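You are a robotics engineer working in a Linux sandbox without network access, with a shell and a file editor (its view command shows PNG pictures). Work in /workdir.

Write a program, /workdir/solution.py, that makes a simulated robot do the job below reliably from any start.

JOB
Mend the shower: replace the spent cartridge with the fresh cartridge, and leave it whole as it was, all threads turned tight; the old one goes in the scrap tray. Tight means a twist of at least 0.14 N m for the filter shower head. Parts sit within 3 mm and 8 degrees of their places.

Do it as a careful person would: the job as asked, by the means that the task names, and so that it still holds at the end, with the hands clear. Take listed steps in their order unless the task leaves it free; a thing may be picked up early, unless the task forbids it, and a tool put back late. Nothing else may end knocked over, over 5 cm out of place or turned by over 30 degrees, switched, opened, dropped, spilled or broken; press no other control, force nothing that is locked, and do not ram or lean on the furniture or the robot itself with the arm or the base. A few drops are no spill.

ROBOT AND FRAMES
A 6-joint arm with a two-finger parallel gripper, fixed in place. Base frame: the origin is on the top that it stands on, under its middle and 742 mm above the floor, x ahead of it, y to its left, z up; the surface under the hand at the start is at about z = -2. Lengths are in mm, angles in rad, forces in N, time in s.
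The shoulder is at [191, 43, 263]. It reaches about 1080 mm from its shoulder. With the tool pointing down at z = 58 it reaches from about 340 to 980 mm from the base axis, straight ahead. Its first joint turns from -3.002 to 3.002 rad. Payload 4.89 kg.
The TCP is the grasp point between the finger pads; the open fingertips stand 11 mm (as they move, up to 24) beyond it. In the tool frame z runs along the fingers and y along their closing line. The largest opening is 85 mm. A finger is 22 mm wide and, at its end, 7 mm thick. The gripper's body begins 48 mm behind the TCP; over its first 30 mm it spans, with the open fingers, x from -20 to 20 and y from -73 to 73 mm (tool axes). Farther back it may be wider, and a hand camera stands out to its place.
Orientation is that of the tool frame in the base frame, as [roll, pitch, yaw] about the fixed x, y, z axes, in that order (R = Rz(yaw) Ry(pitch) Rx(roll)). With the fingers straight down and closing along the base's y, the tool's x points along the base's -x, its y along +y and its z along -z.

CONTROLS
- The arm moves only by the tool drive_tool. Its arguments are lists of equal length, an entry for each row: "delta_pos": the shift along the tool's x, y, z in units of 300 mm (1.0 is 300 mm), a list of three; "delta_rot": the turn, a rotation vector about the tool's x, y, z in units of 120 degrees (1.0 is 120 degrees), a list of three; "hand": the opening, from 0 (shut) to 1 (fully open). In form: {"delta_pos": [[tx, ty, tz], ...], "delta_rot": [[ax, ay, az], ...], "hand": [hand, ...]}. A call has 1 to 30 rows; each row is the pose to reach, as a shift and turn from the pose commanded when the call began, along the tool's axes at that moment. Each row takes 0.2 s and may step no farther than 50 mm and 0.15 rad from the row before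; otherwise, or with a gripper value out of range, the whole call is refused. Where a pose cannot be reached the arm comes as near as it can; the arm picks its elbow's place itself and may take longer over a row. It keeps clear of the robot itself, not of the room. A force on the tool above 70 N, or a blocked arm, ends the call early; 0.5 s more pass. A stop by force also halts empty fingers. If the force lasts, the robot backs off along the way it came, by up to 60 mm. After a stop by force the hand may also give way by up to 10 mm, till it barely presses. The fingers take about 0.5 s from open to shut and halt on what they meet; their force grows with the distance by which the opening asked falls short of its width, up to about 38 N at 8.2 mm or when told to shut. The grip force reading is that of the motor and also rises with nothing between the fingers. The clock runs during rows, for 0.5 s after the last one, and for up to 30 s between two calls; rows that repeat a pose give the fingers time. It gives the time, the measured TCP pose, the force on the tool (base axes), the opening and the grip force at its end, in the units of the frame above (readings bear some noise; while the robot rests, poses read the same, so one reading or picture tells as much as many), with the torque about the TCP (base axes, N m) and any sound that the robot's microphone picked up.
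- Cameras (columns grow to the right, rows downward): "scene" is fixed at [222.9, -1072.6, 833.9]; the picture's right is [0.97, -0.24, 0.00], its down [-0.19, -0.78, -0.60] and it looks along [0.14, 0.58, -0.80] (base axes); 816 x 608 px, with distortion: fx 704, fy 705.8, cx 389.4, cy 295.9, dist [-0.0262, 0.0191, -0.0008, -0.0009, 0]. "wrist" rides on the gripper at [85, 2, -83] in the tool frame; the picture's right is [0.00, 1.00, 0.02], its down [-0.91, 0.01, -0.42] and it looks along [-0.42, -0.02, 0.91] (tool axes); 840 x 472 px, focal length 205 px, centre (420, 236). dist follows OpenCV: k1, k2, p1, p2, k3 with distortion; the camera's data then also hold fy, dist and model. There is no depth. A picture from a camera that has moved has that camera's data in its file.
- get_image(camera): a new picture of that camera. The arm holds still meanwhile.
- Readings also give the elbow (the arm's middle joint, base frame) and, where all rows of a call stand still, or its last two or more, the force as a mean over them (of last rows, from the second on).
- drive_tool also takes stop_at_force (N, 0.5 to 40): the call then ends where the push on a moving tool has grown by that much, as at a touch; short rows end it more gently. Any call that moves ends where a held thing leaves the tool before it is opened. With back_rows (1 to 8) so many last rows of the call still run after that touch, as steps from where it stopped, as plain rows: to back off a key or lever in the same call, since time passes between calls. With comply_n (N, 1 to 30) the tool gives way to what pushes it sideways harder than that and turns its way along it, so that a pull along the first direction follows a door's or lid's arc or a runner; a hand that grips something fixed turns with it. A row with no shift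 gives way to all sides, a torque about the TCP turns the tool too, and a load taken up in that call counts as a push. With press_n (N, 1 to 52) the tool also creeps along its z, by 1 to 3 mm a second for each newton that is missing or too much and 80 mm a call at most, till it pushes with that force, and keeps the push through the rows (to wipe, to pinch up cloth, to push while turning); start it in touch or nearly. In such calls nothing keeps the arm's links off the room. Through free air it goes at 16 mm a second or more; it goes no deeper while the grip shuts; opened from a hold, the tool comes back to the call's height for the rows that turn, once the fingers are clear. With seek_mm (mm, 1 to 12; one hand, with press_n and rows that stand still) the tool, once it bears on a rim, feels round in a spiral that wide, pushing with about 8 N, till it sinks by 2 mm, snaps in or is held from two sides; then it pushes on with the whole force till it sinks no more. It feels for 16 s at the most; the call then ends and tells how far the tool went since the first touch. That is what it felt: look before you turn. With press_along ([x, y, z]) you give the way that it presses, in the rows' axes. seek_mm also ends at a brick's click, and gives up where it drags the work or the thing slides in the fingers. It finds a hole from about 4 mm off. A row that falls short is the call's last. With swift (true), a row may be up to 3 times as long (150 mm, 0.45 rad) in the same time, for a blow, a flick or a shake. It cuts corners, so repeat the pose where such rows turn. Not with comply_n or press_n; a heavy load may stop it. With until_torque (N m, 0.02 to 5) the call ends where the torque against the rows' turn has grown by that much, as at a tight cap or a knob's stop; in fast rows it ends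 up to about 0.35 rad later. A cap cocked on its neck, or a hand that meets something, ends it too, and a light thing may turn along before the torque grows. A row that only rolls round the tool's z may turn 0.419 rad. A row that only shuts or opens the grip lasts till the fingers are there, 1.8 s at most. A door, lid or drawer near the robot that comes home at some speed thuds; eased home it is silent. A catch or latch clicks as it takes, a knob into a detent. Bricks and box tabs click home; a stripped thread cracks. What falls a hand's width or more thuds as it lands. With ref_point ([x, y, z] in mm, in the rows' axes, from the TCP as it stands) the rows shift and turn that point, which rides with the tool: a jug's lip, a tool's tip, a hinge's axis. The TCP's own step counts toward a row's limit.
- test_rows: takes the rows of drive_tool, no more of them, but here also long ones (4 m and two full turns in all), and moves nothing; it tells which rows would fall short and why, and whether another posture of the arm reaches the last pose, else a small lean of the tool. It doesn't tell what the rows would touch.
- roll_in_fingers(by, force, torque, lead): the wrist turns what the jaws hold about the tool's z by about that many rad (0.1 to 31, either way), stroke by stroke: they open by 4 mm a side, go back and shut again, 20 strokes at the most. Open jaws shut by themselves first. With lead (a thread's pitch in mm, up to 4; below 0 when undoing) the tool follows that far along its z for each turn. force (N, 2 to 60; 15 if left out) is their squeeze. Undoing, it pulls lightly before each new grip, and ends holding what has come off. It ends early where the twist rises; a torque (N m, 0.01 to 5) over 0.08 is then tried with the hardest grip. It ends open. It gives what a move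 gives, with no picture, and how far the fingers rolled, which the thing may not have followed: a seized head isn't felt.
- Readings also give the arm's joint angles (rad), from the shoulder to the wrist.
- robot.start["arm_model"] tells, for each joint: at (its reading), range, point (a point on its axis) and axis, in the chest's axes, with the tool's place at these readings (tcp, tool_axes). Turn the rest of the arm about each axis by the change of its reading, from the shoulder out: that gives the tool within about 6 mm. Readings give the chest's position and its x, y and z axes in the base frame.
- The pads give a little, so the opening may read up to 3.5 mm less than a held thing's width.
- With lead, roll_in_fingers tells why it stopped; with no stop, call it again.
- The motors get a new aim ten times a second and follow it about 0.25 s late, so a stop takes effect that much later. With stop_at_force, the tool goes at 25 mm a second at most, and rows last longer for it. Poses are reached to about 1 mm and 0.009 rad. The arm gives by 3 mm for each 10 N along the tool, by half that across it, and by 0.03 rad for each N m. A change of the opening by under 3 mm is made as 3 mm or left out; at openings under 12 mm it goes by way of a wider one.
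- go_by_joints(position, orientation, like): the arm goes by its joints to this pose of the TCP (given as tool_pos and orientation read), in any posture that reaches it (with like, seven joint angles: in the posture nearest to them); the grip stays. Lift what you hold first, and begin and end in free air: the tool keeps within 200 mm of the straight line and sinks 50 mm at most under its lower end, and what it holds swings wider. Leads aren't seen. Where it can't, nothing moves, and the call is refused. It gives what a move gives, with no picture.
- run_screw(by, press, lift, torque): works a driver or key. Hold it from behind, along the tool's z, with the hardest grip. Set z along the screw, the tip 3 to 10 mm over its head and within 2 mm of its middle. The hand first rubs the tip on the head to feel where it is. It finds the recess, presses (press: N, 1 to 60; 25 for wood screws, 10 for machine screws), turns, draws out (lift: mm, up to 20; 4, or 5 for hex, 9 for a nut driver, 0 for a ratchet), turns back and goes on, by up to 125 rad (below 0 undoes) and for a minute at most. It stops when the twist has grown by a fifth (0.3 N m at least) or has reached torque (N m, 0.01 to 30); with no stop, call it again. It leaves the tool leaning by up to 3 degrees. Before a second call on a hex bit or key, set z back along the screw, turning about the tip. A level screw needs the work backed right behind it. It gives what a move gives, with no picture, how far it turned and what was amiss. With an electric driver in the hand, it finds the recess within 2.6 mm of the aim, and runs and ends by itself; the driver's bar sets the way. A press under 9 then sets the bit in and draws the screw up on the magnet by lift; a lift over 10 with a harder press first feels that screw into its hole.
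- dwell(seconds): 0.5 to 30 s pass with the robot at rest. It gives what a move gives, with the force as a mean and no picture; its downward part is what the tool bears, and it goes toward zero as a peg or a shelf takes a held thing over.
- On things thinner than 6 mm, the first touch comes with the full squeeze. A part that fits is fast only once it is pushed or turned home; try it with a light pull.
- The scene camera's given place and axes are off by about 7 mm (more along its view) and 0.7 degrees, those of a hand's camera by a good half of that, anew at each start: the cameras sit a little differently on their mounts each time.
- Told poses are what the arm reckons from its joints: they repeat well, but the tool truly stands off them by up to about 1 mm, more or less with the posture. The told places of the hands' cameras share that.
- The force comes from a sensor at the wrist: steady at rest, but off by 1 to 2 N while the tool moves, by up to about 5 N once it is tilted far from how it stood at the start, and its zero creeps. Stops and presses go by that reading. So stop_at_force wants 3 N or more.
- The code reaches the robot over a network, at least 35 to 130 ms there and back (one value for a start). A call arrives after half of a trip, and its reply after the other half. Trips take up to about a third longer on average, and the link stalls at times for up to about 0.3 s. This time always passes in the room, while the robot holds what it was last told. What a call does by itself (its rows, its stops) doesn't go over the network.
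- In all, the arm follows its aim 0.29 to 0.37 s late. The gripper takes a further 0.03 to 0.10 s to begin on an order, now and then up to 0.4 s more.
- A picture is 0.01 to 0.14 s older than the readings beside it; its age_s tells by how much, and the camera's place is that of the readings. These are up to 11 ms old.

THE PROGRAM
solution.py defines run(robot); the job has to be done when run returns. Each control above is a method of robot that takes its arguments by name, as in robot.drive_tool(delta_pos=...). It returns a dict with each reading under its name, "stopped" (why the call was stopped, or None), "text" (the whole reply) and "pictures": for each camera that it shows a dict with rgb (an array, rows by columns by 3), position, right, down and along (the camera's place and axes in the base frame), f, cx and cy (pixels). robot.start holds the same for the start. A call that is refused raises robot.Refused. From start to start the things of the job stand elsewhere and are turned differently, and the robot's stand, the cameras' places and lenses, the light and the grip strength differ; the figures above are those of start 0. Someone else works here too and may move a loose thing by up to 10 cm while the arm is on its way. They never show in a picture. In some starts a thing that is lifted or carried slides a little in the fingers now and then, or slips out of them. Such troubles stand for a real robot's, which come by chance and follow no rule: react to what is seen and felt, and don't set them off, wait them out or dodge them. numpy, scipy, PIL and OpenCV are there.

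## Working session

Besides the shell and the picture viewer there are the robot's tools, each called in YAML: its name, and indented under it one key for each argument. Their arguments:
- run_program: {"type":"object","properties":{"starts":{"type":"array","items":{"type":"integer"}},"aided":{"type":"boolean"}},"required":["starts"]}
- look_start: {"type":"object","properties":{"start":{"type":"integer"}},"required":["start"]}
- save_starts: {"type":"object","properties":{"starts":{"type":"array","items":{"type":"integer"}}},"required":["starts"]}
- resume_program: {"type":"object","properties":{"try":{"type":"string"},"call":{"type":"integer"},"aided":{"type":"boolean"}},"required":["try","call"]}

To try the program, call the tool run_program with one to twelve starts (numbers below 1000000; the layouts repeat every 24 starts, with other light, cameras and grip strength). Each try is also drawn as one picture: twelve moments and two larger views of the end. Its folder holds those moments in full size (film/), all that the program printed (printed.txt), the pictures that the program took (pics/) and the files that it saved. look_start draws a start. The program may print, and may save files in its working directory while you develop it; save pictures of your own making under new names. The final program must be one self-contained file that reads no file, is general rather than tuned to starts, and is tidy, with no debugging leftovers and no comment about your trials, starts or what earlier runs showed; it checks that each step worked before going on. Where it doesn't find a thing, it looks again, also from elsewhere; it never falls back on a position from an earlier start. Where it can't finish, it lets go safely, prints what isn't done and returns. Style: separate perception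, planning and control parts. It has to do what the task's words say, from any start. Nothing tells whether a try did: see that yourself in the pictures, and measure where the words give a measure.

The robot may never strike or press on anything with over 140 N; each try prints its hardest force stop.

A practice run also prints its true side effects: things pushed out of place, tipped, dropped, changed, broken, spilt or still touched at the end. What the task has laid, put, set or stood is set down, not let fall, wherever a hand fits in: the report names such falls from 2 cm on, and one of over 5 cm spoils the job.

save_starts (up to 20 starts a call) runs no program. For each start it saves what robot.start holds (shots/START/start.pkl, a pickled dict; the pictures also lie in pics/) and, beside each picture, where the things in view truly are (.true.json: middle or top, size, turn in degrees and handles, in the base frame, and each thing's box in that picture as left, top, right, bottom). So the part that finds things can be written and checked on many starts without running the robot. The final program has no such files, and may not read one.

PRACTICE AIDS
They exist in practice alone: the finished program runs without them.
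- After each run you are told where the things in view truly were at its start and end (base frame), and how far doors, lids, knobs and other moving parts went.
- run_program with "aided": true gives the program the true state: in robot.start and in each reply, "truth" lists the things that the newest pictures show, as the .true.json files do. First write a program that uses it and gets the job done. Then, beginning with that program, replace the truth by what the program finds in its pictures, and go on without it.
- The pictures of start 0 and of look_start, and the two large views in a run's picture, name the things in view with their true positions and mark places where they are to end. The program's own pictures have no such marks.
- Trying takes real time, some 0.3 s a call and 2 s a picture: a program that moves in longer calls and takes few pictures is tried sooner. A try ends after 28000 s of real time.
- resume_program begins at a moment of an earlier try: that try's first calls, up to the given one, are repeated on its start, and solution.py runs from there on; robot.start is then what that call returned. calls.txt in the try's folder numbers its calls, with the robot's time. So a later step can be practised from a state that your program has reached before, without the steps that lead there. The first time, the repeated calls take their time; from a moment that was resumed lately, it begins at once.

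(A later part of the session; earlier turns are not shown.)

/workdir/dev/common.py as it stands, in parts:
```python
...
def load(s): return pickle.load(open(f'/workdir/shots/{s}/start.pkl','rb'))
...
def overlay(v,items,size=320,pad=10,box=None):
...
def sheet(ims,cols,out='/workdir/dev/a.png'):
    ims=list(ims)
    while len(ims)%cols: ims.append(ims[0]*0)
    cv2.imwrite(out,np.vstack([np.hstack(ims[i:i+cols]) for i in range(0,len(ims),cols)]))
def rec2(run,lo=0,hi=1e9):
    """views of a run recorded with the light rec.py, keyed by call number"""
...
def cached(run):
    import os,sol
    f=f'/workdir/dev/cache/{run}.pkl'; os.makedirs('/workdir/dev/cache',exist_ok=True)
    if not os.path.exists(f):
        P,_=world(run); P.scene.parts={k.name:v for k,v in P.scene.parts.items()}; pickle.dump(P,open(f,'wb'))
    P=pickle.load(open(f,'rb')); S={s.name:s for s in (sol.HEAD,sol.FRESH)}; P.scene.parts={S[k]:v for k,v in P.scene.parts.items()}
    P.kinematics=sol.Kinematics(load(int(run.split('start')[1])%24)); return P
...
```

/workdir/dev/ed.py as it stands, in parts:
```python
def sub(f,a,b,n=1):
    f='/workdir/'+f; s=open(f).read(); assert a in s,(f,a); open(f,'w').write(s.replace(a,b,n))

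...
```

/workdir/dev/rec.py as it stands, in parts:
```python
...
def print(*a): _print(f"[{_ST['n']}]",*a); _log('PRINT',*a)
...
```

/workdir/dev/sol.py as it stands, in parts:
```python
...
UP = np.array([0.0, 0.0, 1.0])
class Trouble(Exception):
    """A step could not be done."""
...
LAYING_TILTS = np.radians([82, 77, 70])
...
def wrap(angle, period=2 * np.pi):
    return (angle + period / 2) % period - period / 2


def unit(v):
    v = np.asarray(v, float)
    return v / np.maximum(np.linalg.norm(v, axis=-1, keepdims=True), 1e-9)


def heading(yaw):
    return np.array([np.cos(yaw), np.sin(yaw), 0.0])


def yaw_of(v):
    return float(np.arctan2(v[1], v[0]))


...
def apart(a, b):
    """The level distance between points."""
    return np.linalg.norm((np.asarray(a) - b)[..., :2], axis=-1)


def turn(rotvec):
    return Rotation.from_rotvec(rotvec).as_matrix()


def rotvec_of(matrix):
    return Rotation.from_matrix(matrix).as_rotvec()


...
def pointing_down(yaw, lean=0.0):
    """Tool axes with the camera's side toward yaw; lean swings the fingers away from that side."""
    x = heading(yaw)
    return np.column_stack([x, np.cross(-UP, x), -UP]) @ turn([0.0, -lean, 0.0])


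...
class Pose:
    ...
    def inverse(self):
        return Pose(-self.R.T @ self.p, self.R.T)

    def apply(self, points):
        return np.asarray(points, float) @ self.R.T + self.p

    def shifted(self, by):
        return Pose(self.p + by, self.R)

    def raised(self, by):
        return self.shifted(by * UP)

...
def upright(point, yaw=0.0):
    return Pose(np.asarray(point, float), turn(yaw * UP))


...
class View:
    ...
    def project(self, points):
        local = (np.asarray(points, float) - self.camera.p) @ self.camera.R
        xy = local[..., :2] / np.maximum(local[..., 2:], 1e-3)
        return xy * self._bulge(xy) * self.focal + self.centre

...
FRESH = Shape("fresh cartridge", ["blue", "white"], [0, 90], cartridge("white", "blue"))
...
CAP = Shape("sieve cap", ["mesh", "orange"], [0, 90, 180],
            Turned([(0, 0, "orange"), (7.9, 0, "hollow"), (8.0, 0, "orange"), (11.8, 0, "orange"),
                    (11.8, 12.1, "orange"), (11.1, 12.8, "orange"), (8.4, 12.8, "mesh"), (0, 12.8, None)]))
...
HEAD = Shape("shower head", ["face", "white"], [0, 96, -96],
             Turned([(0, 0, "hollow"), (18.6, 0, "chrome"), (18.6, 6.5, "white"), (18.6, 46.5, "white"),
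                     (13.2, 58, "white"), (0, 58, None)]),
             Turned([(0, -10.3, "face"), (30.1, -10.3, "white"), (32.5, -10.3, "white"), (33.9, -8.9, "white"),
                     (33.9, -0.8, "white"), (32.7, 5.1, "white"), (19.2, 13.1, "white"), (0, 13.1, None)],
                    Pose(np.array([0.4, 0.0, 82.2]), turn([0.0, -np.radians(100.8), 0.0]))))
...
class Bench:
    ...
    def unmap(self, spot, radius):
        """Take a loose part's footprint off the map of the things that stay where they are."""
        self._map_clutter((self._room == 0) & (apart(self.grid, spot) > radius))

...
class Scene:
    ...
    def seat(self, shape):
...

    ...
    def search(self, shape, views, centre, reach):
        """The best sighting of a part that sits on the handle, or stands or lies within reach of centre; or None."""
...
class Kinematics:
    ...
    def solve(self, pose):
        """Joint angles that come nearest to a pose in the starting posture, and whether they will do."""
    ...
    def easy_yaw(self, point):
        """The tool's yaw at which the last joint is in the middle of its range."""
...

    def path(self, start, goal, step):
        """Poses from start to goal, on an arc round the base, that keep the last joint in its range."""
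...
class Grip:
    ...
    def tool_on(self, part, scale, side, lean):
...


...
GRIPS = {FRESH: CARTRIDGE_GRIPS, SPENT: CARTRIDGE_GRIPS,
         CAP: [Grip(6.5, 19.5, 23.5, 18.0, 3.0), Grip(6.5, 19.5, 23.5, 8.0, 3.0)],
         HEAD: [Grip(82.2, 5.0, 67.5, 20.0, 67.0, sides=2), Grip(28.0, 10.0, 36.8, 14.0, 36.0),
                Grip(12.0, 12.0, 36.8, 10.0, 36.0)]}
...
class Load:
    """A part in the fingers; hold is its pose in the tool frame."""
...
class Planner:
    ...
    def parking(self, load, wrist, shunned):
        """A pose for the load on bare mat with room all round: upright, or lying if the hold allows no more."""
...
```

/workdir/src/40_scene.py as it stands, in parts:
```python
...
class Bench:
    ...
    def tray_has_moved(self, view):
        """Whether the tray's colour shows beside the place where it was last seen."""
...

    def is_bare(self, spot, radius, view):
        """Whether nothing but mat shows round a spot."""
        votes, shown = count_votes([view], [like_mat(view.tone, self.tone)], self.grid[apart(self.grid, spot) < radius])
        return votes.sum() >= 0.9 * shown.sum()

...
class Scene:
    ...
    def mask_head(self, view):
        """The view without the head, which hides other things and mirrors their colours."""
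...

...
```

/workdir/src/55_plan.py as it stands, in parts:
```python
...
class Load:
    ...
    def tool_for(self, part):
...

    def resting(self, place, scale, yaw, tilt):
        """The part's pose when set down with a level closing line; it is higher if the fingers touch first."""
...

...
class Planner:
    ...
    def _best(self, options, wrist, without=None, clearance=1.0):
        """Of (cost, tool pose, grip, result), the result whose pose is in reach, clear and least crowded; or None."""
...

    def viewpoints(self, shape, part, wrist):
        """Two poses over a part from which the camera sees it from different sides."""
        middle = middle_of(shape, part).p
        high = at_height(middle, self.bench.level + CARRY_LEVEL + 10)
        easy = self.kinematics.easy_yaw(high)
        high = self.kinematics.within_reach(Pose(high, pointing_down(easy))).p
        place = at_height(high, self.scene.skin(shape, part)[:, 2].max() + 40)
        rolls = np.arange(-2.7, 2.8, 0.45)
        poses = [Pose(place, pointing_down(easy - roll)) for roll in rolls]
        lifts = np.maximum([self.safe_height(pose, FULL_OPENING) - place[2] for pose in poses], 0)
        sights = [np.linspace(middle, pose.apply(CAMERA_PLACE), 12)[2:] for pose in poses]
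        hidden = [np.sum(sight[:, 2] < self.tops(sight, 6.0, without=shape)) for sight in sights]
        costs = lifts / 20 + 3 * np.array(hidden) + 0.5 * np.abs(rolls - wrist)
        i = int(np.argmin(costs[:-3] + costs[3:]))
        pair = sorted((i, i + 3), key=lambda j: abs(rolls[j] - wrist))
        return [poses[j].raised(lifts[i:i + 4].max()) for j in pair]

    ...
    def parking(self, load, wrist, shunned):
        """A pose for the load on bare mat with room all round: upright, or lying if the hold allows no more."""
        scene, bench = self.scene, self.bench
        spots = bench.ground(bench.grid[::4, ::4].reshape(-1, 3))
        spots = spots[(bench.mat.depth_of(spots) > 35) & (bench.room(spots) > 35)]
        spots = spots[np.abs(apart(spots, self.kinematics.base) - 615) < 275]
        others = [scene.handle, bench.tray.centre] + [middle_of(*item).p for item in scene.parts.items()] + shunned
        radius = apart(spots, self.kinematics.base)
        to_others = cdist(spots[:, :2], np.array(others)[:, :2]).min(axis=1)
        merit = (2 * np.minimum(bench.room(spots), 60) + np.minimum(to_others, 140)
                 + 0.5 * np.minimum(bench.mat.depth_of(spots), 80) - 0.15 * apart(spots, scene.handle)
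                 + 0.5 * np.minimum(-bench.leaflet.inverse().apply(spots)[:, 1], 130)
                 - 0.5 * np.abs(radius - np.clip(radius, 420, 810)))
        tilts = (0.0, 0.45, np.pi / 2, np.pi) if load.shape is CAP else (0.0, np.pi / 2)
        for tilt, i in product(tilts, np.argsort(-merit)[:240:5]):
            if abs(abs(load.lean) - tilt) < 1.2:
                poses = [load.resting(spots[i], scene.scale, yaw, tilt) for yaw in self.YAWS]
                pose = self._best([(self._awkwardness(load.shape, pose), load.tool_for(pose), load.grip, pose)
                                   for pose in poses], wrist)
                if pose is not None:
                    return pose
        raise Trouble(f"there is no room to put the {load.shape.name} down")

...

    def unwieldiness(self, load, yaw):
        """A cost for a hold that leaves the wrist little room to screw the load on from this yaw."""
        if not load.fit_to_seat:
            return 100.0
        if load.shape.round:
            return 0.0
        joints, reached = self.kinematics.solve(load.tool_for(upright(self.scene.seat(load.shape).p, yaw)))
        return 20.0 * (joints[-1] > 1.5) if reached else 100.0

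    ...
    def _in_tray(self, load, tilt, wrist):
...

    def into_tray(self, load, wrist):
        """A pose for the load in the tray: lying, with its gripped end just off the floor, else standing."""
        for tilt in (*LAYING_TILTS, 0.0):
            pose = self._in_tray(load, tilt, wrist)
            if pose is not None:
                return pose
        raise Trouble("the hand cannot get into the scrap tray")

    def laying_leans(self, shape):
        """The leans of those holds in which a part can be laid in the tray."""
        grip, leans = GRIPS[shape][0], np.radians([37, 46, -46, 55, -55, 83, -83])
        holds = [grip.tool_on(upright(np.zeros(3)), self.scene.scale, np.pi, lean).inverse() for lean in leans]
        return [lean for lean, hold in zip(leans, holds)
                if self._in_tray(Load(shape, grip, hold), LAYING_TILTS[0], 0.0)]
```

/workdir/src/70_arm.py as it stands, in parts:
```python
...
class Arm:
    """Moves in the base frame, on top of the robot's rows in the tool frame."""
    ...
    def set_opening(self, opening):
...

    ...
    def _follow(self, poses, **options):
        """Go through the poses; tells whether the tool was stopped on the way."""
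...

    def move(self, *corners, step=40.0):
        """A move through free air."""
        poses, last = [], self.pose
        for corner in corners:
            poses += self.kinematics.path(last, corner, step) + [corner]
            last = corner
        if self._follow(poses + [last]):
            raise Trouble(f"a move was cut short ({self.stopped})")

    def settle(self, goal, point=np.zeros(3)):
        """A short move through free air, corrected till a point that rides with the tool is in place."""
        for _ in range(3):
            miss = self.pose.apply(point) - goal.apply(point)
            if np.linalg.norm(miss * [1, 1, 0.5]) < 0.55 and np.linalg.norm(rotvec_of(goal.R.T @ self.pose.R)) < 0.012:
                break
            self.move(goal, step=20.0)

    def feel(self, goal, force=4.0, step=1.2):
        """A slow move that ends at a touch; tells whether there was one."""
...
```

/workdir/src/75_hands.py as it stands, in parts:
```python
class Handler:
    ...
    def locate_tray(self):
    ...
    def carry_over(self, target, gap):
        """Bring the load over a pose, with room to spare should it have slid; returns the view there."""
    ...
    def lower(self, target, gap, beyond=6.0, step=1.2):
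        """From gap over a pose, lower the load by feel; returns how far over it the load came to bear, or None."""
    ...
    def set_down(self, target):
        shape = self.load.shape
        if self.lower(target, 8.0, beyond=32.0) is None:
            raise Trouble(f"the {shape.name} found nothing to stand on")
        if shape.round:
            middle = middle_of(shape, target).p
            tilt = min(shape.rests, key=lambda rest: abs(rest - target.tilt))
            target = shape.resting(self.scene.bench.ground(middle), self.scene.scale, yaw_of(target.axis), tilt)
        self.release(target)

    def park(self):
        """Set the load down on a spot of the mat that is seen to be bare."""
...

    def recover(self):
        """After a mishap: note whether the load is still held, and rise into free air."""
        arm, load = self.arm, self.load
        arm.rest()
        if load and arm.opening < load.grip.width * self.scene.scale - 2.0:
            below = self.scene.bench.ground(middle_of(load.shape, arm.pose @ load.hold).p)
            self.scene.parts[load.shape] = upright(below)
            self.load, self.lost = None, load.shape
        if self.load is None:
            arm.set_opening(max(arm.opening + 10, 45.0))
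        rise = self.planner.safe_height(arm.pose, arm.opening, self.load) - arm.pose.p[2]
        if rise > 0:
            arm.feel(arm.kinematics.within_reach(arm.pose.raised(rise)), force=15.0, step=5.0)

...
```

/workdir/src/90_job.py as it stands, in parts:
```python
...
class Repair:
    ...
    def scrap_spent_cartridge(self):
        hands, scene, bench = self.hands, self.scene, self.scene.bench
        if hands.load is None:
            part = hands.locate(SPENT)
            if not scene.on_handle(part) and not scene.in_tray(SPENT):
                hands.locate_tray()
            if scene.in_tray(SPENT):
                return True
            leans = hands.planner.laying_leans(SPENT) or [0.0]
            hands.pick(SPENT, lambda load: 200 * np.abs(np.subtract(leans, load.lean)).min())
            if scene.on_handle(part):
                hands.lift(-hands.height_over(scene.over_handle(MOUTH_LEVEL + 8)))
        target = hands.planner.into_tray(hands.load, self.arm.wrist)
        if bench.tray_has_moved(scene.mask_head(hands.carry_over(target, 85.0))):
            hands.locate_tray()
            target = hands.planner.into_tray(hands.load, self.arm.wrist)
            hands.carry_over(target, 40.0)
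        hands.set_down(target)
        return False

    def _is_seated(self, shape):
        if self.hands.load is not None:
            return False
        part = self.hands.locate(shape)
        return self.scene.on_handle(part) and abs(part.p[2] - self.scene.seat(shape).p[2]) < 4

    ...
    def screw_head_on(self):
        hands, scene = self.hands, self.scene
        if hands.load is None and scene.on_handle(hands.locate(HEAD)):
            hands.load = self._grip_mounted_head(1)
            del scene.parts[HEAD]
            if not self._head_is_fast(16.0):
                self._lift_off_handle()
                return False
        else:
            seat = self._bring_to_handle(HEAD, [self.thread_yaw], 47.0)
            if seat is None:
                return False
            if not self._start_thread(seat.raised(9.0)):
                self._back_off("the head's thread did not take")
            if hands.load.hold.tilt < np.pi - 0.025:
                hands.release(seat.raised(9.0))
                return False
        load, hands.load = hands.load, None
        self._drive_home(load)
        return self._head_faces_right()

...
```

run_program:
  starts: [5003,146,147,148,153,158,161,162,165,167]
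  aided: true

```text
start 5003: the program ran to its end; ended at 738 s after 389 calls; force stops 0; side effects: none; picture: runs/042_start5003/film.png
truly, at the start (base frame, mm): clamped shower handle middle [891.0, -186.0, -51.0], turned 104.0 degrees; fresh cartridge middle [912.0, -406.0, -61.0], turned -157.0 degrees; filter shower head middle [891.0, -186.0, 53.0], turned 98.0 degrees; scrap tray top [971.0, 72.0, -100.0], turned 159.0 degrees
truly, at the end (base frame, mm): clamped shower handle middle [891.0, -186.0, -51.0], turned 103.0 degrees; filter shower head middle [891.0, -186.0, 50.0], turned 104.0 degrees; spent cartridge middle [958.0, 80.0, -89.0], turned -5.0 degrees; scrap tray top [971.0, 73.0, -100.0], turned 159.0 degrees; shower filter leaflet middle [674.0, -110.0, 21.0], turned 94.0 degrees; shower kit board middle [955.0, -145.0, -94.0], turned 93.0 degrees; scrap tray middle [971.0, 73.0, -90.0], turned 159.0 degrees
[189] Trying again: injected drop in insert_fresh_cartridge.
[215] Trying again: injected drop in insert_fresh_cartridge.
[387] The shower is mended.

start 146: the program ran to its end; ended at 1013 s after 424 calls; force stops 0; side effects: none; picture: runs/042_start146/film.png
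truly, at the start (base frame, mm): clamped shower handle middle [935.0, 80.0, -47.0], turned 75.0 degrees; fresh cartridge middle [940.0, -182.0, -58.0], turned 49.0 degrees; filter shower head middle [935.0, 80.0, 62.0], turned -64.0 degrees; scrap tray top [932.0, 321.0, -99.0], turned 139.0 degrees; brown hand towel middle [300.0, 16.0, 2.0], its own corners [[416.0, 277.0, 2.0], [104.0, 219.0, 2.0], [187.0, -236.0, 2.0], [499.0, -177.0, 2.0]], 100% lying open; shower filter leaflet middle [653.0, 26.0, 22.0], turned 98.0 degrees
truly, at the end (base frame, mm): clamped shower handle middle [935.0, 80.0, -47.0], turned 75.0 degrees; filter shower head middle [935.0, 80.0, 60.0], turned 79.0 degrees; spent cartridge middle [938.0, 313.0, -87.0], turned 49.0 degrees; scrap tray top [932.0, 321.0, -99.0], turned 139.0 degrees; shower kit board middle [928.0, 64.0, -92.0], turned 99.0 degrees; shower filter leaflet middle [653.0, 26.0, 22.0], turned 98.0 degrees; scrap tray middle [932.0, 321.0, -87.0], turned 139.0 degrees
[105] Trying again: injected drop in put_cap_aside.
[235] Trying again: injected drop in insert_fresh_cartridge.
[422] The shower is mended.

start 147: the program ran to its end; ended at 1230 s after 648 calls; force stops 0; side effects: none; picture: runs/042_start147/film.png
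truly, at the start (base frame, mm): clamped shower handle middle [204.0, -469.0, 56.0], turned -92.0 degrees; fresh cartridge middle [341.0, -284.0, 45.0], turned -90.0 degrees; filter shower head middle [204.0, -469.0, 164.0], turned 177.0 degrees; scrap tray top [234.0, -746.0, 5.0], turned -19.0 degrees; shower filter leaflet middle [576.0, -510.0, 126.0], turned -92.0 degrees
truly, at the end (base frame, mm): clamped shower handle middle [204.0, -470.0, 56.0], turned -92.0 degrees; filter shower head middle [204.0, -470.0, 161.0], turned -93.0 degrees; spent cartridge middle [239.0, -739.0, 17.0], turned 86.0 degrees; scrap tray top [233.0, -746.0, 5.0], turned -19.0 degrees; shower kit board middle [285.0, -514.0, 12.0], turned -90.0 degrees; scrap tray middle [233.0, -746.0, 16.0], turned -19.0 degrees
[150] Trying again: injected drop in insert_fresh_cartridge.
[221] Trying again: injected drop in refit_cap.
[437] REDO
[557] REDO
[646] The shower is mended.

start 148: the program ran to its end; ended at 1675 s after 823 calls; force stops 0; side effects: none; picture: runs/042_start148/film.png
truly, at the start (base frame, mm): clamped shower handle middle [266.0, -483.0, 60.0], turned -79.0 degrees; fresh cartridge middle [282.0, -321.0, 49.0], turned 8.0 degrees; filter shower head middle [266.0, -483.0, 164.0], turned 37.0 degrees; scrap tray top [211.0, -773.0, 9.0], turned -84.0 degrees; shower kit board middle [247.0, -560.0, 16.0], turned -90.0 degrees
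truly, at the end (base frame, mm): clamped shower handle middle [266.0, -481.0, 60.0], turned -78.0 degrees; filter shower head middle [266.0, -481.0, 163.0], turned -77.0 degrees; spent cartridge middle [213.0, -770.0, 21.0], turned 96.0 degrees; scrap tray top [211.0, -774.0, 9.0], turned -84.0 degrees; shower kit board middle [247.0, -560.0, 16.0], turned -90.0 degrees; shower filter leaflet middle [546.0, -588.0, 130.0], turned -94.0 degrees
[199] Trying again: injected drop in insert_fresh_cartridge.
[307] Trying again: injected drop in refit_cap.
[520] REDO
[523] STACK CHANGED 1
[532] STACK CHANGED 4
[723] REDO
[821] The shower is mended.

start 153: the program ran to its end; ended at 590 s after 329 calls; force stops 0; side effects: none; picture: runs/042_start153/film.png
truly, at the start (base frame, mm): clamped shower handle middle [391.0, -453.0, 57.0], turned -61.0 degrees; fresh cartridge middle [352.0, -235.0, 46.0], turned 168.0 degrees; filter shower head middle [391.0, -453.0, 164.0], turned -61.0 degrees; scrap tray top [404.0, -713.0, 4.0], turned -172.0 degrees
truly, at the end (base frame, mm): clamped shower handle middle [391.0, -453.0, 57.0], turned -61.0 degrees; fresh cartridge middle [354.0, -226.0, 12.0], turned -171.0 degrees; sieve cap middle [270.0, -367.0, 7.0], turned -61.0 degrees; filter shower head middle [318.0, -575.0, 61.0], turned 151.0 degrees; spent cartridge middle [404.0, -711.0, 16.0], turned 98.0 degrees; scrap tray top [404.0, -713.0, 4.0], turned -172.0 degrees; shower kit board middle [381.0, -476.0, 11.0], turned -80.0 degrees; blue pyjama top middle [263.0, 85.0, 27.0], its own corners (two of the hem, then the upper outer ends) [[311.0, -4.0, -4.0], [299.0, 87.0, -6.0], [322.0, 165.0, -3.0], [175.0, 35.0, -6.0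]], the middle of its top edge [207.0, 172.0, 4.0], 23% lying open; shower filter leaflet middle [663.0, -447.0, 125.0], turned -79.0 degrees
[242] Trying again: injected drop in insert_fresh_cartridge.
[327] Stopped because a move fell short. Not done: insert fresh cartridge, refit cap, screw head on.
[330] The hand could not withdraw: a move fell short.

start 158: the program ran to its end; ended at 737 s after 406 calls; force stops 0; side effects: none; picture: runs/042_start158/film.png
truly, at the start (base frame, mm): clamped shower handle middle [310.0, -372.0, 54.0], turned -56.0 degrees; fresh cartridge middle [325.0, -241.0, 43.0], turned -149.0 degrees; filter shower head middle [310.0, -372.0, 161.0], turned 129.0 degrees; scrap tray top [374.0, -695.0, 3.0], turned -97.0 degrees
truly, at the end (base frame, mm): clamped shower handle middle [310.0, -372.0, 54.0], turned -56.0 degrees; filter shower head middle [310.0, -372.0, 159.0], turned -59.0 degrees; spent cartridge middle [373.0, -700.0, 14.0], turned 82.0 degrees; scrap tray top [374.0, -696.0, 3.0], turned -97.0 degrees; shower kit board middle [385.0, -448.0, 9.0], turned -82.0 degrees; shower filter leaflet middle [663.0, -386.0, 124.0], turned -82.0 degrees
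[156] Trying again: injected drop in put_cap_aside.
[210] Trying again: injected drop in insert_fresh_cartridge.
[404] The shower is mended.

start 161: the program ran to its end; ended at 1483 s after 691 calls; force stops 0; side effects: none; picture: runs/042_start161/film.png
truly, at the start (base frame, mm): clamped shower handle middle [901.0, 42.0, -54.0], turned 126.0 degrees; fresh cartridge middle [925.0, -225.0, -65.0], turned -55.0 degrees; filter shower head middle [901.0, 42.0, 49.0], turned 126.0 degrees; scrap tray top [957.0, 253.0, -104.0], turned 137.0 degrees; brown hand towel middle [303.0, 25.0, -3.0], its own corners [[430.0, 281.0, -2.0], [116.0, 236.0, -2.0], [179.0, -222.0, -2.0], [494.0, -176.0, -2.0]], 100% lying open
truly, at the end (base frame, mm): clamped shower handle middle [902.0, 42.0, -54.0], turned 126.0 degrees; filter shower head middle [902.0, 42.0, 49.0], turned 125.0 degrees; spent cartridge middle [946.0, 241.0, -92.0], turned -148.0 degrees; scrap tray top [958.0, 253.0, -104.0], turned 137.0 degrees; shower kit board middle [922.0, 22.0, -98.0], turned 95.0 degrees; shower filter leaflet middle [639.0, 75.0, 17.0], turned 97.0 degrees; scrap tray middle [958.0, 253.0, -92.0], turned 137.0 degrees
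truly, parts that move: sun milk drawer slides from 0 (shut) to 216 (open) mm: 0 at the start, 0 to 0 on the way, 0 at the end
[169] Trying again: injected drop in put_cap_aside.
[219] Trying again: injected drop in insert_fresh_cartridge.
[689] The shower is mended.

start 162: the program ran to its end; ended at 1914 s after 915 calls; force stops 0; side effects: none; picture: runs/042_start162/film.png
truly, at the start (base frame, mm): clamped shower handle middle [899.0, 129.0, -52.0], turned 141.0 degrees; fresh cartridge middle [965.0, -94.0, -63.0], turned -48.0 degrees; filter shower head middle [899.0, 129.0, 53.0], turned -25.0 degrees; scrap tray top [941.0, 399.0, -102.0], turned 101.0 degrees; brown hand towel middle [293.0, 107.0, -1.0], its own corners [[402.0, 371.0, -1.0], [92.0, 305.0, -1.0], [187.0, -147.0, -1.0], [497.0, -80.0, -1.0]], 100% lying open; shower filter leaflet middle [640.0, 124.0, 18.0], turned 98.0 degrees
truly, at the end (base frame, mm): clamped shower handle middle [899.0, 129.0, -52.0], turned 141.0 degrees; fresh cartridge middle [899.0, 129.0, -16.0], turned -46.0 degrees; sieve cap middle [760.0, 505.0, -101.0], turned 45.0 degrees; filter shower head middle [836.0, 271.0, -48.0], turned -112.0 degrees; spent cartridge middle [940.0, 398.0, -91.0], turned -3.0 degrees; scrap tray top [941.0, 399.0, -102.0], turned 101.0 degrees; scrap tray middle [941.0, 399.0, -91.0], turned 101.0 degrees
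[208] Trying again: injected drop in insert_fresh_cartridge.
[309] Trying again: injected drop in refit_cap.
[907] Stopped because no bare spot is seen for the sieve cap. Not done: refit cap, screw head on.

start 165: the program ran to its end; ended at 818 s after 450 calls; force stops 0; side effects: none; picture: runs/042_start165/film.png
truly, at the start (base frame, mm): clamped shower handle middle [880.0, 146.0, -48.0], turned 112.0 degrees; fresh cartridge middle [955.0, -52.0, -59.0], turned 59.0 degrees; filter shower head middle [880.0, 146.0, 56.0], turned 112.0 degrees; scrap tray top [877.0, 404.0, -99.0], turned 138.0 degrees
truly, at the end (base frame, mm): clamped shower handle middle [879.0, 148.0, -48.0], turned 111.0 degrees; filter shower head middle [879.0, 148.0, 56.0], turned 109.0 degrees; spent cartridge middle [871.0, 389.0, -87.0], turned -147.0 degrees; scrap tray top [877.0, 404.0, -99.0], turned 138.0 degrees; shower kit board middle [916.0, 165.0, -92.0], turned 104.0 degrees; shower filter leaflet middle [638.0, 129.0, 22.0], turned 103.0 degrees; scrap tray middle [877.0, 404.0, -87.0], turned 138.0 degrees
[237] Trying again: injected drop in insert_fresh_cartridge.
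[289] Trying again: injected drop in refit_cap.
[448] The shower is mended.

start 167: the program ran to its end; ended at 627 s after 290 calls; force stops 1, the hardest at 115 N; side effects: none; picture: runs/042_start167/film.png
truly, at the start (base frame, mm): clamped shower handle middle [405.0, -424.0, 62.0], turned -62.0 degrees; fresh cartridge middle [343.0, -275.0, 51.0], turned -21.0 degrees; filter shower head middle [405.0, -424.0, 171.0], turned -62.0 degrees; scrap tray top [460.0, -715.0, 9.0], turned 126.0 degrees; shower kit board middle [417.0, -485.0, 16.0], turned -78.0 degrees; shower filter leaflet middle [682.0, -401.0, 130.0], turned -79.0 degrees
truly, at the end (base frame, mm): clamped shower handle middle [405.0, -424.0, 62.0], turned -61.0 degrees; fresh cartridge middle [343.0, -275.0, 51.0], turned -21.0 degrees; sieve cap middle [304.0, -517.0, 12.0], turned -106.0 degrees; filter shower head middle [432.0, -571.0, 66.0], turned -9.0 degrees; spent cartridge middle [458.0, -712.0, 21.0], turned -129.0 degrees; scrap tray top [460.0, -715.0, 9.0], turned 126.0 degrees; scrap tray middle [460.0, -715.0, 20.0], turned 126.0 degrees; shower kit board middle [417.0, -485.0, 16.0], turned -78.0 degrees
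[237] Trying again: injected drop in scrap_spent_cartridge.
[283] Stopped because the hand cannot get into the scrap tray. Not done: scrap spent cartridge, insert fresh cartridge, refit cap, screw head on.
```

```bash
cd /workdir; sed -n '/DONE put_cap/,$p' runs/042_start167/trace.txt | sed 's/; the commanded pose is now the measured one//' | cut -c1-190 | head -40; echo; sed -n '/injected drop/,$p' runs/042_start153/trace.txt | sed 's/; the commanded pose is now the measured one//'| cut -c1-230 | head -22
```

```text
[225 436s] DONE put_cap_aside
[229 443s]   find spent cartridge 2 [ 405.7 -423.8   52.2] moved [ 0.1 -0.1 -0.9] tilt 0 sup 0.92 err [ 0.7  0.2 -1.9] tilt 0/0
[235 456s]  picked spent cartridge op 23.6/23.6 grip 0 34.9 lean 37 [50.4  0.  82.9] err [ 0.3  0.1 -2.9] tilt 0/0
[237 463s] PRINT Trying again: injected drop in scrap_spent_cartridge.
[250 492s]   search spent cartridge 4 1.27 err [ 0.2 -0.1 -1.4] tilt 103/100
[254 514s]   find spent cartridge 2 [ 396.8 -513.4   28.5] moved [-1.5 -0.1 -3.3] tilt 99 sup 1.20 err [-0.6  0.  -2. ] tilt 99/100
[270 558s]  picked spent cartridge op 23.6/23.6 grip 3 35.0 lean 111 [12.  -0.  11.3] err [-0.4  1.2 -2. ] tilt 100/100
[272 562s]   SLID spent cartridge [-3.2 -0.2 -5. ] err [ -4.7   3.8 -25.3] tilt 119/82 before err [-0.6  0.8 -2.5] tilt 82/82
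[273 565s] STOP stopped in row 7: the force on the tool passed its limit at 115 N (the readings are from after the stop) [421.5, -684.8, 45.2] [-3.4, 1.0, 3.1] 23.6
[273 565s]    extra {'stops so far': '1, the hardest at 115 N'}
[273 565s] PRINT Trying again: a move was cut short (stopped in row 7: the force on the tool passed its limit at 115 N (the readings are from after the stop)).
[274 566s]    extra {'stops so far': '1, the hardest at 115 N'}
[275 571s]    extra {'stops so far': '1, the hardest at 115 N'}
[276 574s]    extra {'stops so far': '1, the hardest at 115 N'}
[276 574s] PRINT Trying again: the hand cannot get into the scrap tray.
[277 578s]    extra {'stops so far': '1, the hardest at 115 N'}
[278 579s]    extra {'stops so far': '1, the hardest at 115 N'}
[278 579s] PRINT Trying again: the hand cannot get into the scrap tray.
[279 583s]    extra {'stops so far': '1, the hardest at 115 N'}
[280 584s]    extra {'stops so far': '1, the hardest at 115 N'}
[280 584s] PRINT Trying again: the hand cannot get into the scrap tray.
[281 587s]    extra {'stops so far': '1, the hardest at 115 N'}
[281 587s] PRINT Trying again: the hand cannot get into the scrap tray.
[282 590s]    extra {'stops so far': '1, the hardest at 115 N'}
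[282 590s] PRINT Trying again: the hand cannot get into the scrap tray.
[283 593s]    extra {'stops so far': '1, the hardest at 115 N'}
[283 593s] PRINT Stopped because the hand cannot get into the scrap tray. Not done: scrap spent cartridge, insert fresh cartridge, refit cap, screw head on.
[284 596s]    extra {'stops so far': '1, the hardest at 115 N'}
[285 609s]    extra {'stops so far': '1, the hardest at 115 N'}
[286 614s]    extra {'stops so far': '1, the hardest at 115 N'}
[287 618s]    extra {'stops so far': '1, the hardest at 115 N'}
[288 619s]    extra {'stops so far': '1, the hardest at 115 N'}
[289 621s]    extra {'stops so far': '1, the hardest at 115 N'}
[290 624s]    extra {'stops so far': '1, the hardest at 115 N'}
[291 627s]    extra {'stops so far': '1, the hardest at 115 N'}
[291 627s] real 882 cpu 126
[291 627s] END yaw off 52.0

[242 389s] PRINT Trying again: injected drop in insert_fresh_cartridge.
[255 417s]   search fresh cartridge 4 1.21 err [ 0.9 -1.1  0.3] tilt 91/90
[259 440s]   find fresh cartridge 2 [ 360.6 -271.2   11.6] moved [-0.8  0.4 -1.4] tilt 88 sup 1.25 err [ 0.1 -0.7  0.8] tilt 88/90
[264 450s] PRINT Trying again: the fingers met something on their way round the fresh cartridge.
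[272 464s]   find fresh cartridge 2 [ 360.5 -271.2   11.5] moved [-0. -0. -0.] tilt 88 sup 1.23 err [ 0.1 -0.8  0.8] tilt 88/90
[273 470s]    extra {'out of reach, approached as far as the arm can': "row 8 (row 8: the arm would meet the robot's body; short by 8.0 mm and 0.157 rad)"}
[273 470s] PRINT Trying again: a move fell short.
[278 478s]   find fresh cartridge 2 [ 360.7 -271.2   12. ] moved [0.2 0.  0.5] tilt 89 sup 1.22 err [ 0.3 -0.7  1. ] tilt 89/90
[283 489s] PRINT Trying again: the fingers met something on their way round the fresh cartridge.
[291 502s]   find fresh cartridge 2 [ 360.9 -271.2   12.1] moved [ 0.1 -0.   0.2] tilt 89 sup 1.21 err [ 0.3 -0.8  1.2] tilt 89/90
[296 514s] PRINT Trying again: the fingers met something on their way round the fresh cartridge.
[304 526s]   find fresh cartridge 2 [ 360.6 -271.3   11.8] moved [-0.3 -0.1 -0.3] tilt 89 sup 1.24 err [ 0.2 -0.8  0.9] tilt 89/90
[305 532s]    extra {'out of reach, approached as far as the arm can': "row 14 (row 14: the arm would meet the robot's body; short by 1.0 mm and 0.105 rad)"}
[305 532s] PRINT Trying again: a move fell short.
[310 541s]   find fresh cartridge 2 [ 360.9 -271.3   11.8] moved [ 0.3 -0.  -0. ] tilt 89 sup 1.26 err [ 0.3 -0.9  0.9] tilt 89/90
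[316 559s] PRINT Trying again: the fingers met something on their way round the fresh cartridge.
[325 576s]   find fresh cartridge 2 [ 360.5 -271.3   11.4] moved [-0.4 -0.  -0.4] tilt 88 sup 1.25 err [ 0.  -0.9  0.7] tilt 88/90
[327 586s]    extra {'out of reach, approached as far as the arm can': "row 1 (row 1: the arm would meet the robot's body; short by 1.0 mm and 0.07 rad)"}
[327 586s] PRINT Stopped because a move fell short. Not done: insert fresh cartridge, refit cap, screw head on.
[330 590s]    extra {'out of reach, approached as far as the arm can': "row 1 (row 1: the arm would meet the robot's body; short by 36.0 mm and 0.0 rad)"}
[330 590s] PRINT The hand could not withdraw: a move fell short.
[330 590s] real 792 cpu 77
```

```bash
cd /workdir/dev && cat > tge.py <<'EOF'
from common import *; from sol import *
run='042_start153'; P=cached(run); s=P.scene; b=s.bench; k=P.kinematics; b.unmap(s.parts[FRESH].p,18)
VV=rec2(run,256,330); V=[v for v in VV.values() if 'locate/' in v.tag][:2]
s.parts={}; r=s.search(FRESH,V,np.array([355,-230,12.]),60); s.parts[FRESH]=r.pose
g=b.grid[(b._room==0)&(apart(b.grid,r.pose.p)<130)]
ims=[]
for v in V:
    v.rgb=v.rgb.copy()
    for p in v.project(g).round().astype(int): v.rgb[p[1],p[0]]=(0,255,0)
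    ims.append(overlay(v,[(FRESH,r)],size=330,pad=35))
R=[(n,v) for n,v in VV.items() if 'reach_round' in v.tag]
for n,v in R: print(n,v.tool.p,v.tool.axis,v.tool.R[:,1],v.opening,k.solve(v.tool)[0])
ims.append(overlay(R[0][1],[(FRESH,r)],size=330,pad=70))
sheet(ims,3)
EOF
python tge.py; cd ..; sed -n '/injected drop in refit/,$p' runs/042_start162/trace.txt | cut -c1-150 | head -36
```

```text
262 [ 349.5 -184.9   59. ] [-0.01 -0.68 -0.73] [ 0.98  0.15 -0.15] 43.2 [-0.55  0.79  2.7   3.92  2.19  0.67]
281 [ 354.9 -219.8   59.3] [-0.04 -0.56 -0.83] [ 0.98  0.14 -0.15] 32.3 [-0.71  0.61  2.66  3.65  2.04  0.58]
294 [ 356.2 -196.1   59.9] [-0.4   0.01 -0.92] [ 0.91  0.14 -0.4 ] 32.3 [-0.77  0.35  2.32  2.37  1.85  0.7 ]
314 [ 349.1 -184.7   59.5] [-0.01 -0.68 -0.73] [-0.98 -0.15  0.15] 42.9 [-0.55  0.79  2.7   3.93  2.2  -2.47]
[309 579s] PRINT Trying again: injected drop in refit_cap.
[321 602s]   search sieve cap 4 1.25 err [ 0.5 -0.3  1.7] tilt 92/90
[325 628s]   find sieve cap 2 [869.6  44.8 -94.6] moved [-0.3 -0.5 -1.5] tilt 92 sup 1.12 err [ 0.2 -0.7  0.1] tilt 92/90
[332 640s]  picked sieve cap op 23.8/23.5 grip 0 16.6 lean -93 [-6.   0.  19.1] err [ 0.2 -0.6  0.1] tilt 92/90
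[335 649s]   SLID sieve cap [ 0.8 -0.1  0.3] err [ 0.1 -0.3  0.2] tilt 87/92 before err [-0.   0.5  0.1] tilt 90/92
[338 657s]   lower sieve cap -1.4 [-0.7  0.2 -1.4] [0.1, 0.3, 0.0] err [-0.1 -1.2  0.1] tilt 90/90
[345 669s]   find sieve cap 2 [884.1   6.2 -94. ] moved [-0.5  1.1 -0.6] tilt 93 sup 1.10 err [-0.1 -0.2  0.6] tilt 93/90
[352 684s]  picked sieve cap op 23.8/23.5 grip 0 17.5 lean 37 [ 2.   0.  26.3] err [-0.5 -0.2  0.6] tilt 93/90
[358 701s]   lower sieve cap -2.8 [ 1.  -0.6 -2.8] [0.5, 0.3, -0.4] err [-0.4 -1.   0.2] tilt 0/177
[365 713s]   search sieve cap 2 1.23 err [ 0.4 -0.1  1.7] tilt 180/180
[365 713s]   find sieve cap 2 [885.4  -1.1 -92.9] moved [ 0.8  0.2 12.2] tilt 180 sup 1.23 err [ 0.4 -0.1  1.7] tilt 180/180
[372 732s]  picked sieve cap op 23.0/23.5 grip 0 21.3 lean 129 [-0.3  0.  20. ] err [ 0.3 -1.1  1.7] tilt 180/180
[377 744s]   lower sieve cap -0.2 [-0.  -0.2 -0.2] [0.1, 0.2, 0.1] err [-0.4 -0.5  1. ] tilt 180/179
[384 757s]   find sieve cap 2 [884.8  -1.2 -93.9] moved [ 0.2  0.2 -1.5] tilt 180 sup 1.25 err [-0.2 -0.2  0.7] tilt 180/180
[390 768s]  picked sieve cap op 23.0/23.5 grip 0 21.5 lean 139 [-1.1  0.  20.8] err [-0.  -0.2 -0.3] tilt 180/180
[393 774s]   NOT BARE
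[395 780s]   SLID sieve cap [-3.1 -0.1  3.6] err [-0.1 -0.3 -4.6] tilt 180/179 before err [ 0.1 -0.4  0.1] tilt 179/179
[395 780s]   NOT BARE
[398 792s]   NOT BARE
[400 803s] STOP stopped in row 6: the held thing left the tool; the commanded pose is now the measured one [763.9, 500.1, 44.8] [1.1, 0.1, -1.3] 20.3
[400 803s]    extra {'heard': 'thud'}
[400 803s] PRINT Trying again: a move was cut short (stopped in row 6: the held thing left the tool; the commanded pose is now the measured one).
[413 832s]   search sieve cap 4 1.24 err [ 0.7 -0.2  1.8] tilt 180/180
[417 842s]   find sieve cap 2 [752.4 510.7 -94. ] moved [-0.3 -0.2 -1.3] tilt 180 sup 1.25 err [ 0.4 -0.3  0.6] tilt 180/180
[423 854s]  picked sieve cap op 23.8/23.5 grip 0 16.0 lean 148 [-0.6  0.  20.3] err [ 0.3 -0.5  0.6] tilt 180/180
[429 870s]   lower sieve cap -1.7 [-0.1  0.4 -1.7] [0.2, -0.5, -0.2] err [-0.5 -0.9  0.5] tilt 180/180
[436 882s]   find sieve cap 2 [884.6  -0.4 -93.5] moved [-0.   0.9 -1.1] tilt 180 sup 1.25 err [-0.4 -0.4  1.1] tilt 180/180
[443 896s]  picked sieve cap op 22.6/23.5 grip 0 16.8 lean 139 [-0.5  0.  20. ] err [ 0.2 -0.4  0.1] tilt 180/180
[446 903s]   SLID sieve cap [-2.1 -0.   2.5] err [-0.2  0.1 -2.2] tilt 179/180 before err [-0.1 -0.1  1. ] tilt 180/180
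[446 903s]   NOT BARE
[448 908s]   NOT BARE
[451 921s]   NOT BARE
[454 931s]   NOT BARE
[454 931s] PRINT Trying again: no bare spot is seen for the sieve cap.
[458 940s]   NOT BARE
[460 946s]   NOT BARE
```

View /workdir/dev/a.png

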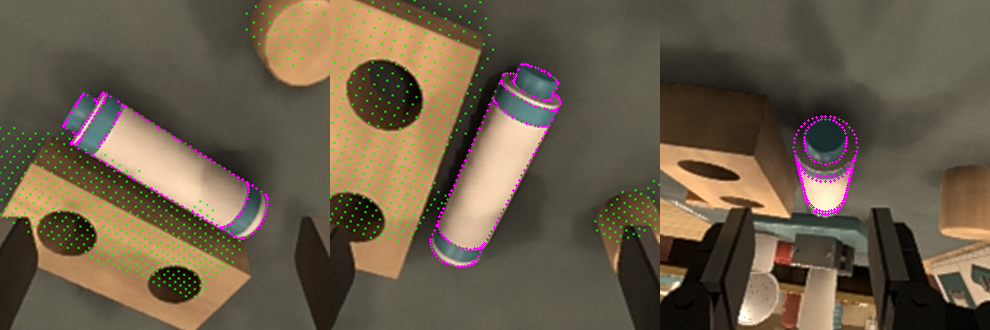

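```bash
cd /workdir/dev; python - <<'EOF'
from common import *; from sol import *
ims=[]
V=rec2('042_start162',444,455)
for n,v in V.items():
    if 'carry' in v.tag:
        im=v.rgb[...,::-1].copy(); im[v.hidden>0]//=2; ims.append(cv2.resize(im[:,184:656],(260,260)))
v=[v for v in rec2('042_start167',270,273).values()][-1]
ims=ims[:3]+[cv2.resize(v.rgb[...,::-1][:,184:656],(260,260))]
sheet(ims,4)
P=cached('042_start162'); s=P.scene; b=s.bench
s.parts={HEAD:upright([836,271,b.level],np.radians(-202)),FRESH:s.seat(FRESH)}
for lean in (129,139,148):
    g=GRIPS[CAP][0]; l=Load(CAP,g,g.tool_on(upright(np.zeros(3)),s.scale,np.pi,np.radians(lean)).inverse())
    p=P.parking(l,0,[]); print(lean,np.degrees(l.lean),p.p,np.degrees(p.tilt))
EOF
```

```text
129 129.0 [884.81  -1.89 -85.76] 180.0
139 139.0 [884.81  -1.89 -86.57] 180.0
148 148.0 [884.81  -1.89 -87.57] 180.0
```

View /workdir/dev/a.png

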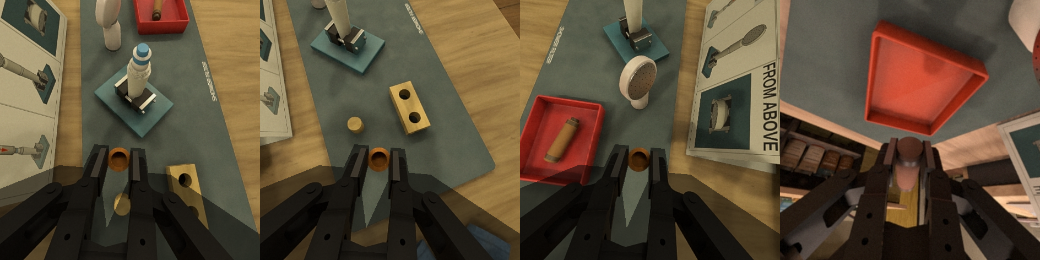

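```bash
cd /workdir && cat > /tmp/e.py <<'EOF'
import sys; sys.path.insert(0,'dev')
from ed import *
sub('src/70_arm.py','''    def move(self, *corners, step=40.0):''','''    def move(self, *corners, step=40.0, **options):''')
sub('src/70_arm.py','''        if self._follow(poses + [last]):''','''        if self._follow(poses + [last], **options):''')
sub('src/70_arm.py','''"""A short move through free air, corrected till''','''"""A short, wary move through free air, corrected till''')
sub('src/70_arm.py','''self.move(goal, step=20.0)''','''self.move(goal, step=6.0, stop_at_force=12.0)''')
sub('src/40_scene.py','''        return votes.sum() >= 0.9 * shown.sum()''','''        return np.mean(shown - votes) < 0.07''')
sub('src/55_plan.py','''    def viewpoints(self, shape, part, wrist):''','''    def allows(self, tool, grip):
        return bool(self._best([(0.0, tool, grip, True)], 0.0))

    def viewpoints(self, shape, part, wrist):''')
s=open('src/55_plan.py').read()
a=s.index("        tilts = (0.0, 0.45, np.pi / 2, np.pi)"); b=s.index("    def unwieldiness")
s=s[:a]+'''        ways = [(0.0, True), (np.pi / 2, True), (np.pi / 2, False)]
        if load.shape is CAP:
            ways = ways[:1] + [(0.45, True)] + ways[1:] + [(np.pi, False)]
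        for (tilt, choosy), i in product(ways, np.argsort(-merit)[:240:5]):
            if abs(abs(load.lean) - tilt) < 1.2:
                poses = [load.resting(spots[i], scene.scale, yaw, tilt) for yaw in self.YAWS]
                pose = self._best([(self._awkwardness(load.shape, pose), load.tool_for(pose), load.grip, pose)
                                   for pose in poses if not choosy or self._can_stand_up(load.shape, pose)], wrist)
                if pose is not None:
                    return pose
        raise Trouble(f"there is no room to put the {load.shape.name} down")

    def _can_stand_up(self, shape, pose):
        """Whether a part stands, or lies so that the hand can lean toward its top to stand it up."""
        grip = GRIPS[shape][0]
        tool = Pose(pose.apply(grip.level * UP) + 4 * UP, pointing_down(yaw_of(-pose.axis), -0.93))
        return pose.tilt < 1.0 or self.allows(tool @ upright(-grip.depth * UP), grip)

    def _awkwardness(self, shape, pose):
        """A cost for standing the head so that it cannot be taken from both of its sides."""
        if shape.round or pose.tilt > 1.0:
            return 0.0
        return 20.0 * abs(abs(wrap(pose.yaw - self.kinematics.easy_yaw(pose.p + 100 * UP), np.pi)) - 0.75)

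'''+s[b:]
a=s.index("    def into_tray"); b=s.index("    def laying_leans")
s=s[:a]+'''    def into_tray(self, load, wrist):
        """A pose for the load in the tray: lying, with its gripped end just off the floor, else standing; or None."""
        return next(filter(None, (self._in_tray(load, tilt, wrist) for tilt in (*LAYING_TILTS, 0.0))), None)

'''+s[b:]
open('src/55_plan.py','w').write(s)
s=open('src/90_job.py').read()
a=s.index("        target = hands.planner.into_tray(hands.load, self.arm.wrist)"); b=s.index("    def _is_seated")
s=s[:a]+'''        hands.lay_in_tray()
        return False

'''+s[b:]
s=s.replace("hands, scene, bench = self.hands, self.scene, self.scene.bench","hands, scene = self.hands, self.scene")
open('src/90_job.py','w').write(s)
sub('src/75_hands.py','''        shape = self.load.shape
        if self.lower(''','''        shape = self.load.shape
        if not self.planner.allows(self.load.tool_for(target.raised(8.0)), self.load.grip):
            raise Trouble(f"the {shape.name} has shifted in the fingers")
        if self.lower(''')
sub('src/75_hands.py','''    def recover(self):''','''    def lay_in_tray(self, doubt_tray=True):
        """Set the load down in the scrap tray; if the hold does not allow that, on the mat to be taken anew."""
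        target = self.planner.into_tray(self.load, self.arm.wrist)
        if target is None:
            return self.park()
        view = self.scene.mask_head(self.carry_over(target, 85.0))
        if doubt_tray and self.scene.bench.tray_has_moved(view):
            self.locate_tray()
            return self.lay_in_tray(doubt_tray=False)
        return self.set_down(target)

    def recover(self):''')
EOF
python /tmp/e.py
cat > dev/e_drag.py <<'EOF'

def run(robot):
    import pickle
    np.set_printoptions(precision=2, suppress=True)
    arm=Arm(robot); k=arm.kinematics
    def tr():
        r=robot.get_image(camera='scene'); r2=robot.get_image(camera='wrist')
        return [(t['centre'],t['tilt']) for t in r['truth']+r2['truth'] if t['name']=='fresh cartridge'][:1]
    rng=np.random.default_rng(0); D=[]
    while len(D)<400:
        b=rng.uniform(-1.3,0.3); p=rng.uniform(330,520)*heading(b)+rng.uniform(30,280)*UP
        R=turn(rng.uniform(0,1.0)*heading(rng.uniform(0,6.3)))@pointing_down(rng.uniform(0,6.3)); g=Pose(p,R); j,ok=k.solve(g)
        if not ok or (j[2]<2.2 and rng.random()<.8): continue
        P=k.path(arm.pose,g,50.); P=P[::-1][::len(P)//10+1][::-1]; rows=[arm.pose.inverse()@q for q in P]
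        r=robot.test_rows(delta_pos=[(x.p/300).tolist() for x in rows],delta_rot=[(rotvec_of(x.R)/np.radians(120)).tolist() for x in rows],hand=[1]*len(rows))
        D.append((p,R,j,len(rows),r['text']))
    pickle.dump(D,open('body.pkl','wb'))
    c=np.array([354.,-226,12]); way=unit([6.,-45,0]); print(tr())
    arm.set_opening(0)
    top=Pose(c+(11.5+24)*UP+[-3,0,0],pointing_down(yaw_of(-way)))
    arm.move(top.raised(120),top.raised(20)); print(arm.feel(top.raised(-8)),arm.pose.p)
    arm._follow(k.path(arm.pose,arm.pose.shifted(50*way),3.0),press_n=3); print(arm.pose.p,arm.stopped)
    arm.move(arm.pose.raised(100)); arm.set_opening(85); print(tr())
EOF
dev/build.sh dev/e_drag.py
```

```text
(no output)
```

resume_program:
  try: "042_start153"
  call: 257
  aided: true

```text
start 153: the program ran to its end; ended at 485 s after 410 calls; force stops 0; side effects: none; picture: runs/043_start153/film.png
truly, at the start (base frame, mm): clamped shower handle middle [391.0, -453.0, 57.0], turned -61.0 degrees; fresh cartridge middle [352.0, -235.0, 46.0], turned 168.0 degrees; filter shower head middle [391.0, -453.0, 164.0], turned -61.0 degrees; scrap tray top [404.0, -713.0, 4.0], turned -172.0 degrees
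truly, at the end (base frame, mm): clamped shower handle middle [391.0, -453.0, 57.0], turned -61.0 degrees; fresh cartridge middle [353.0, -226.0, 12.0], turned -171.0 degrees; sieve cap middle [270.0, -367.0, 7.0], turned -61.0 degrees; filter shower head middle [318.0, -575.0, 61.0], turned 151.0 degrees; spent cartridge middle [404.0, -711.0, 16.0], turned 98.0 degrees; scrap tray top [404.0, -713.0, 4.0], turned -172.0 degrees; shower kit board middle [381.0, -476.0, 11.0], turned -80.0 degrees; shower filter leaflet middle [663.0, -447.0, 125.0], turned -79.0 degrees; blue pyjama top middle [263.0, 85.0, 27.0], its own corners (two of the hem, then the upper outer ends) [[311.0, -4.0, -4.0], [299.0, 87.0, -6.0], [322.0, 165.0, -3.0], [175.0, 35.0, -6.0]], the middle of its top edge [207.0, 172.0, 4.0], 23% lying open
[([354.0, -226.0, 12.0], 90)]
True [ 351.  -226.2   47.8]
[ 357.8 -276.    48.6] None
[([353.0, -226.0, 12.0], 90)]
```

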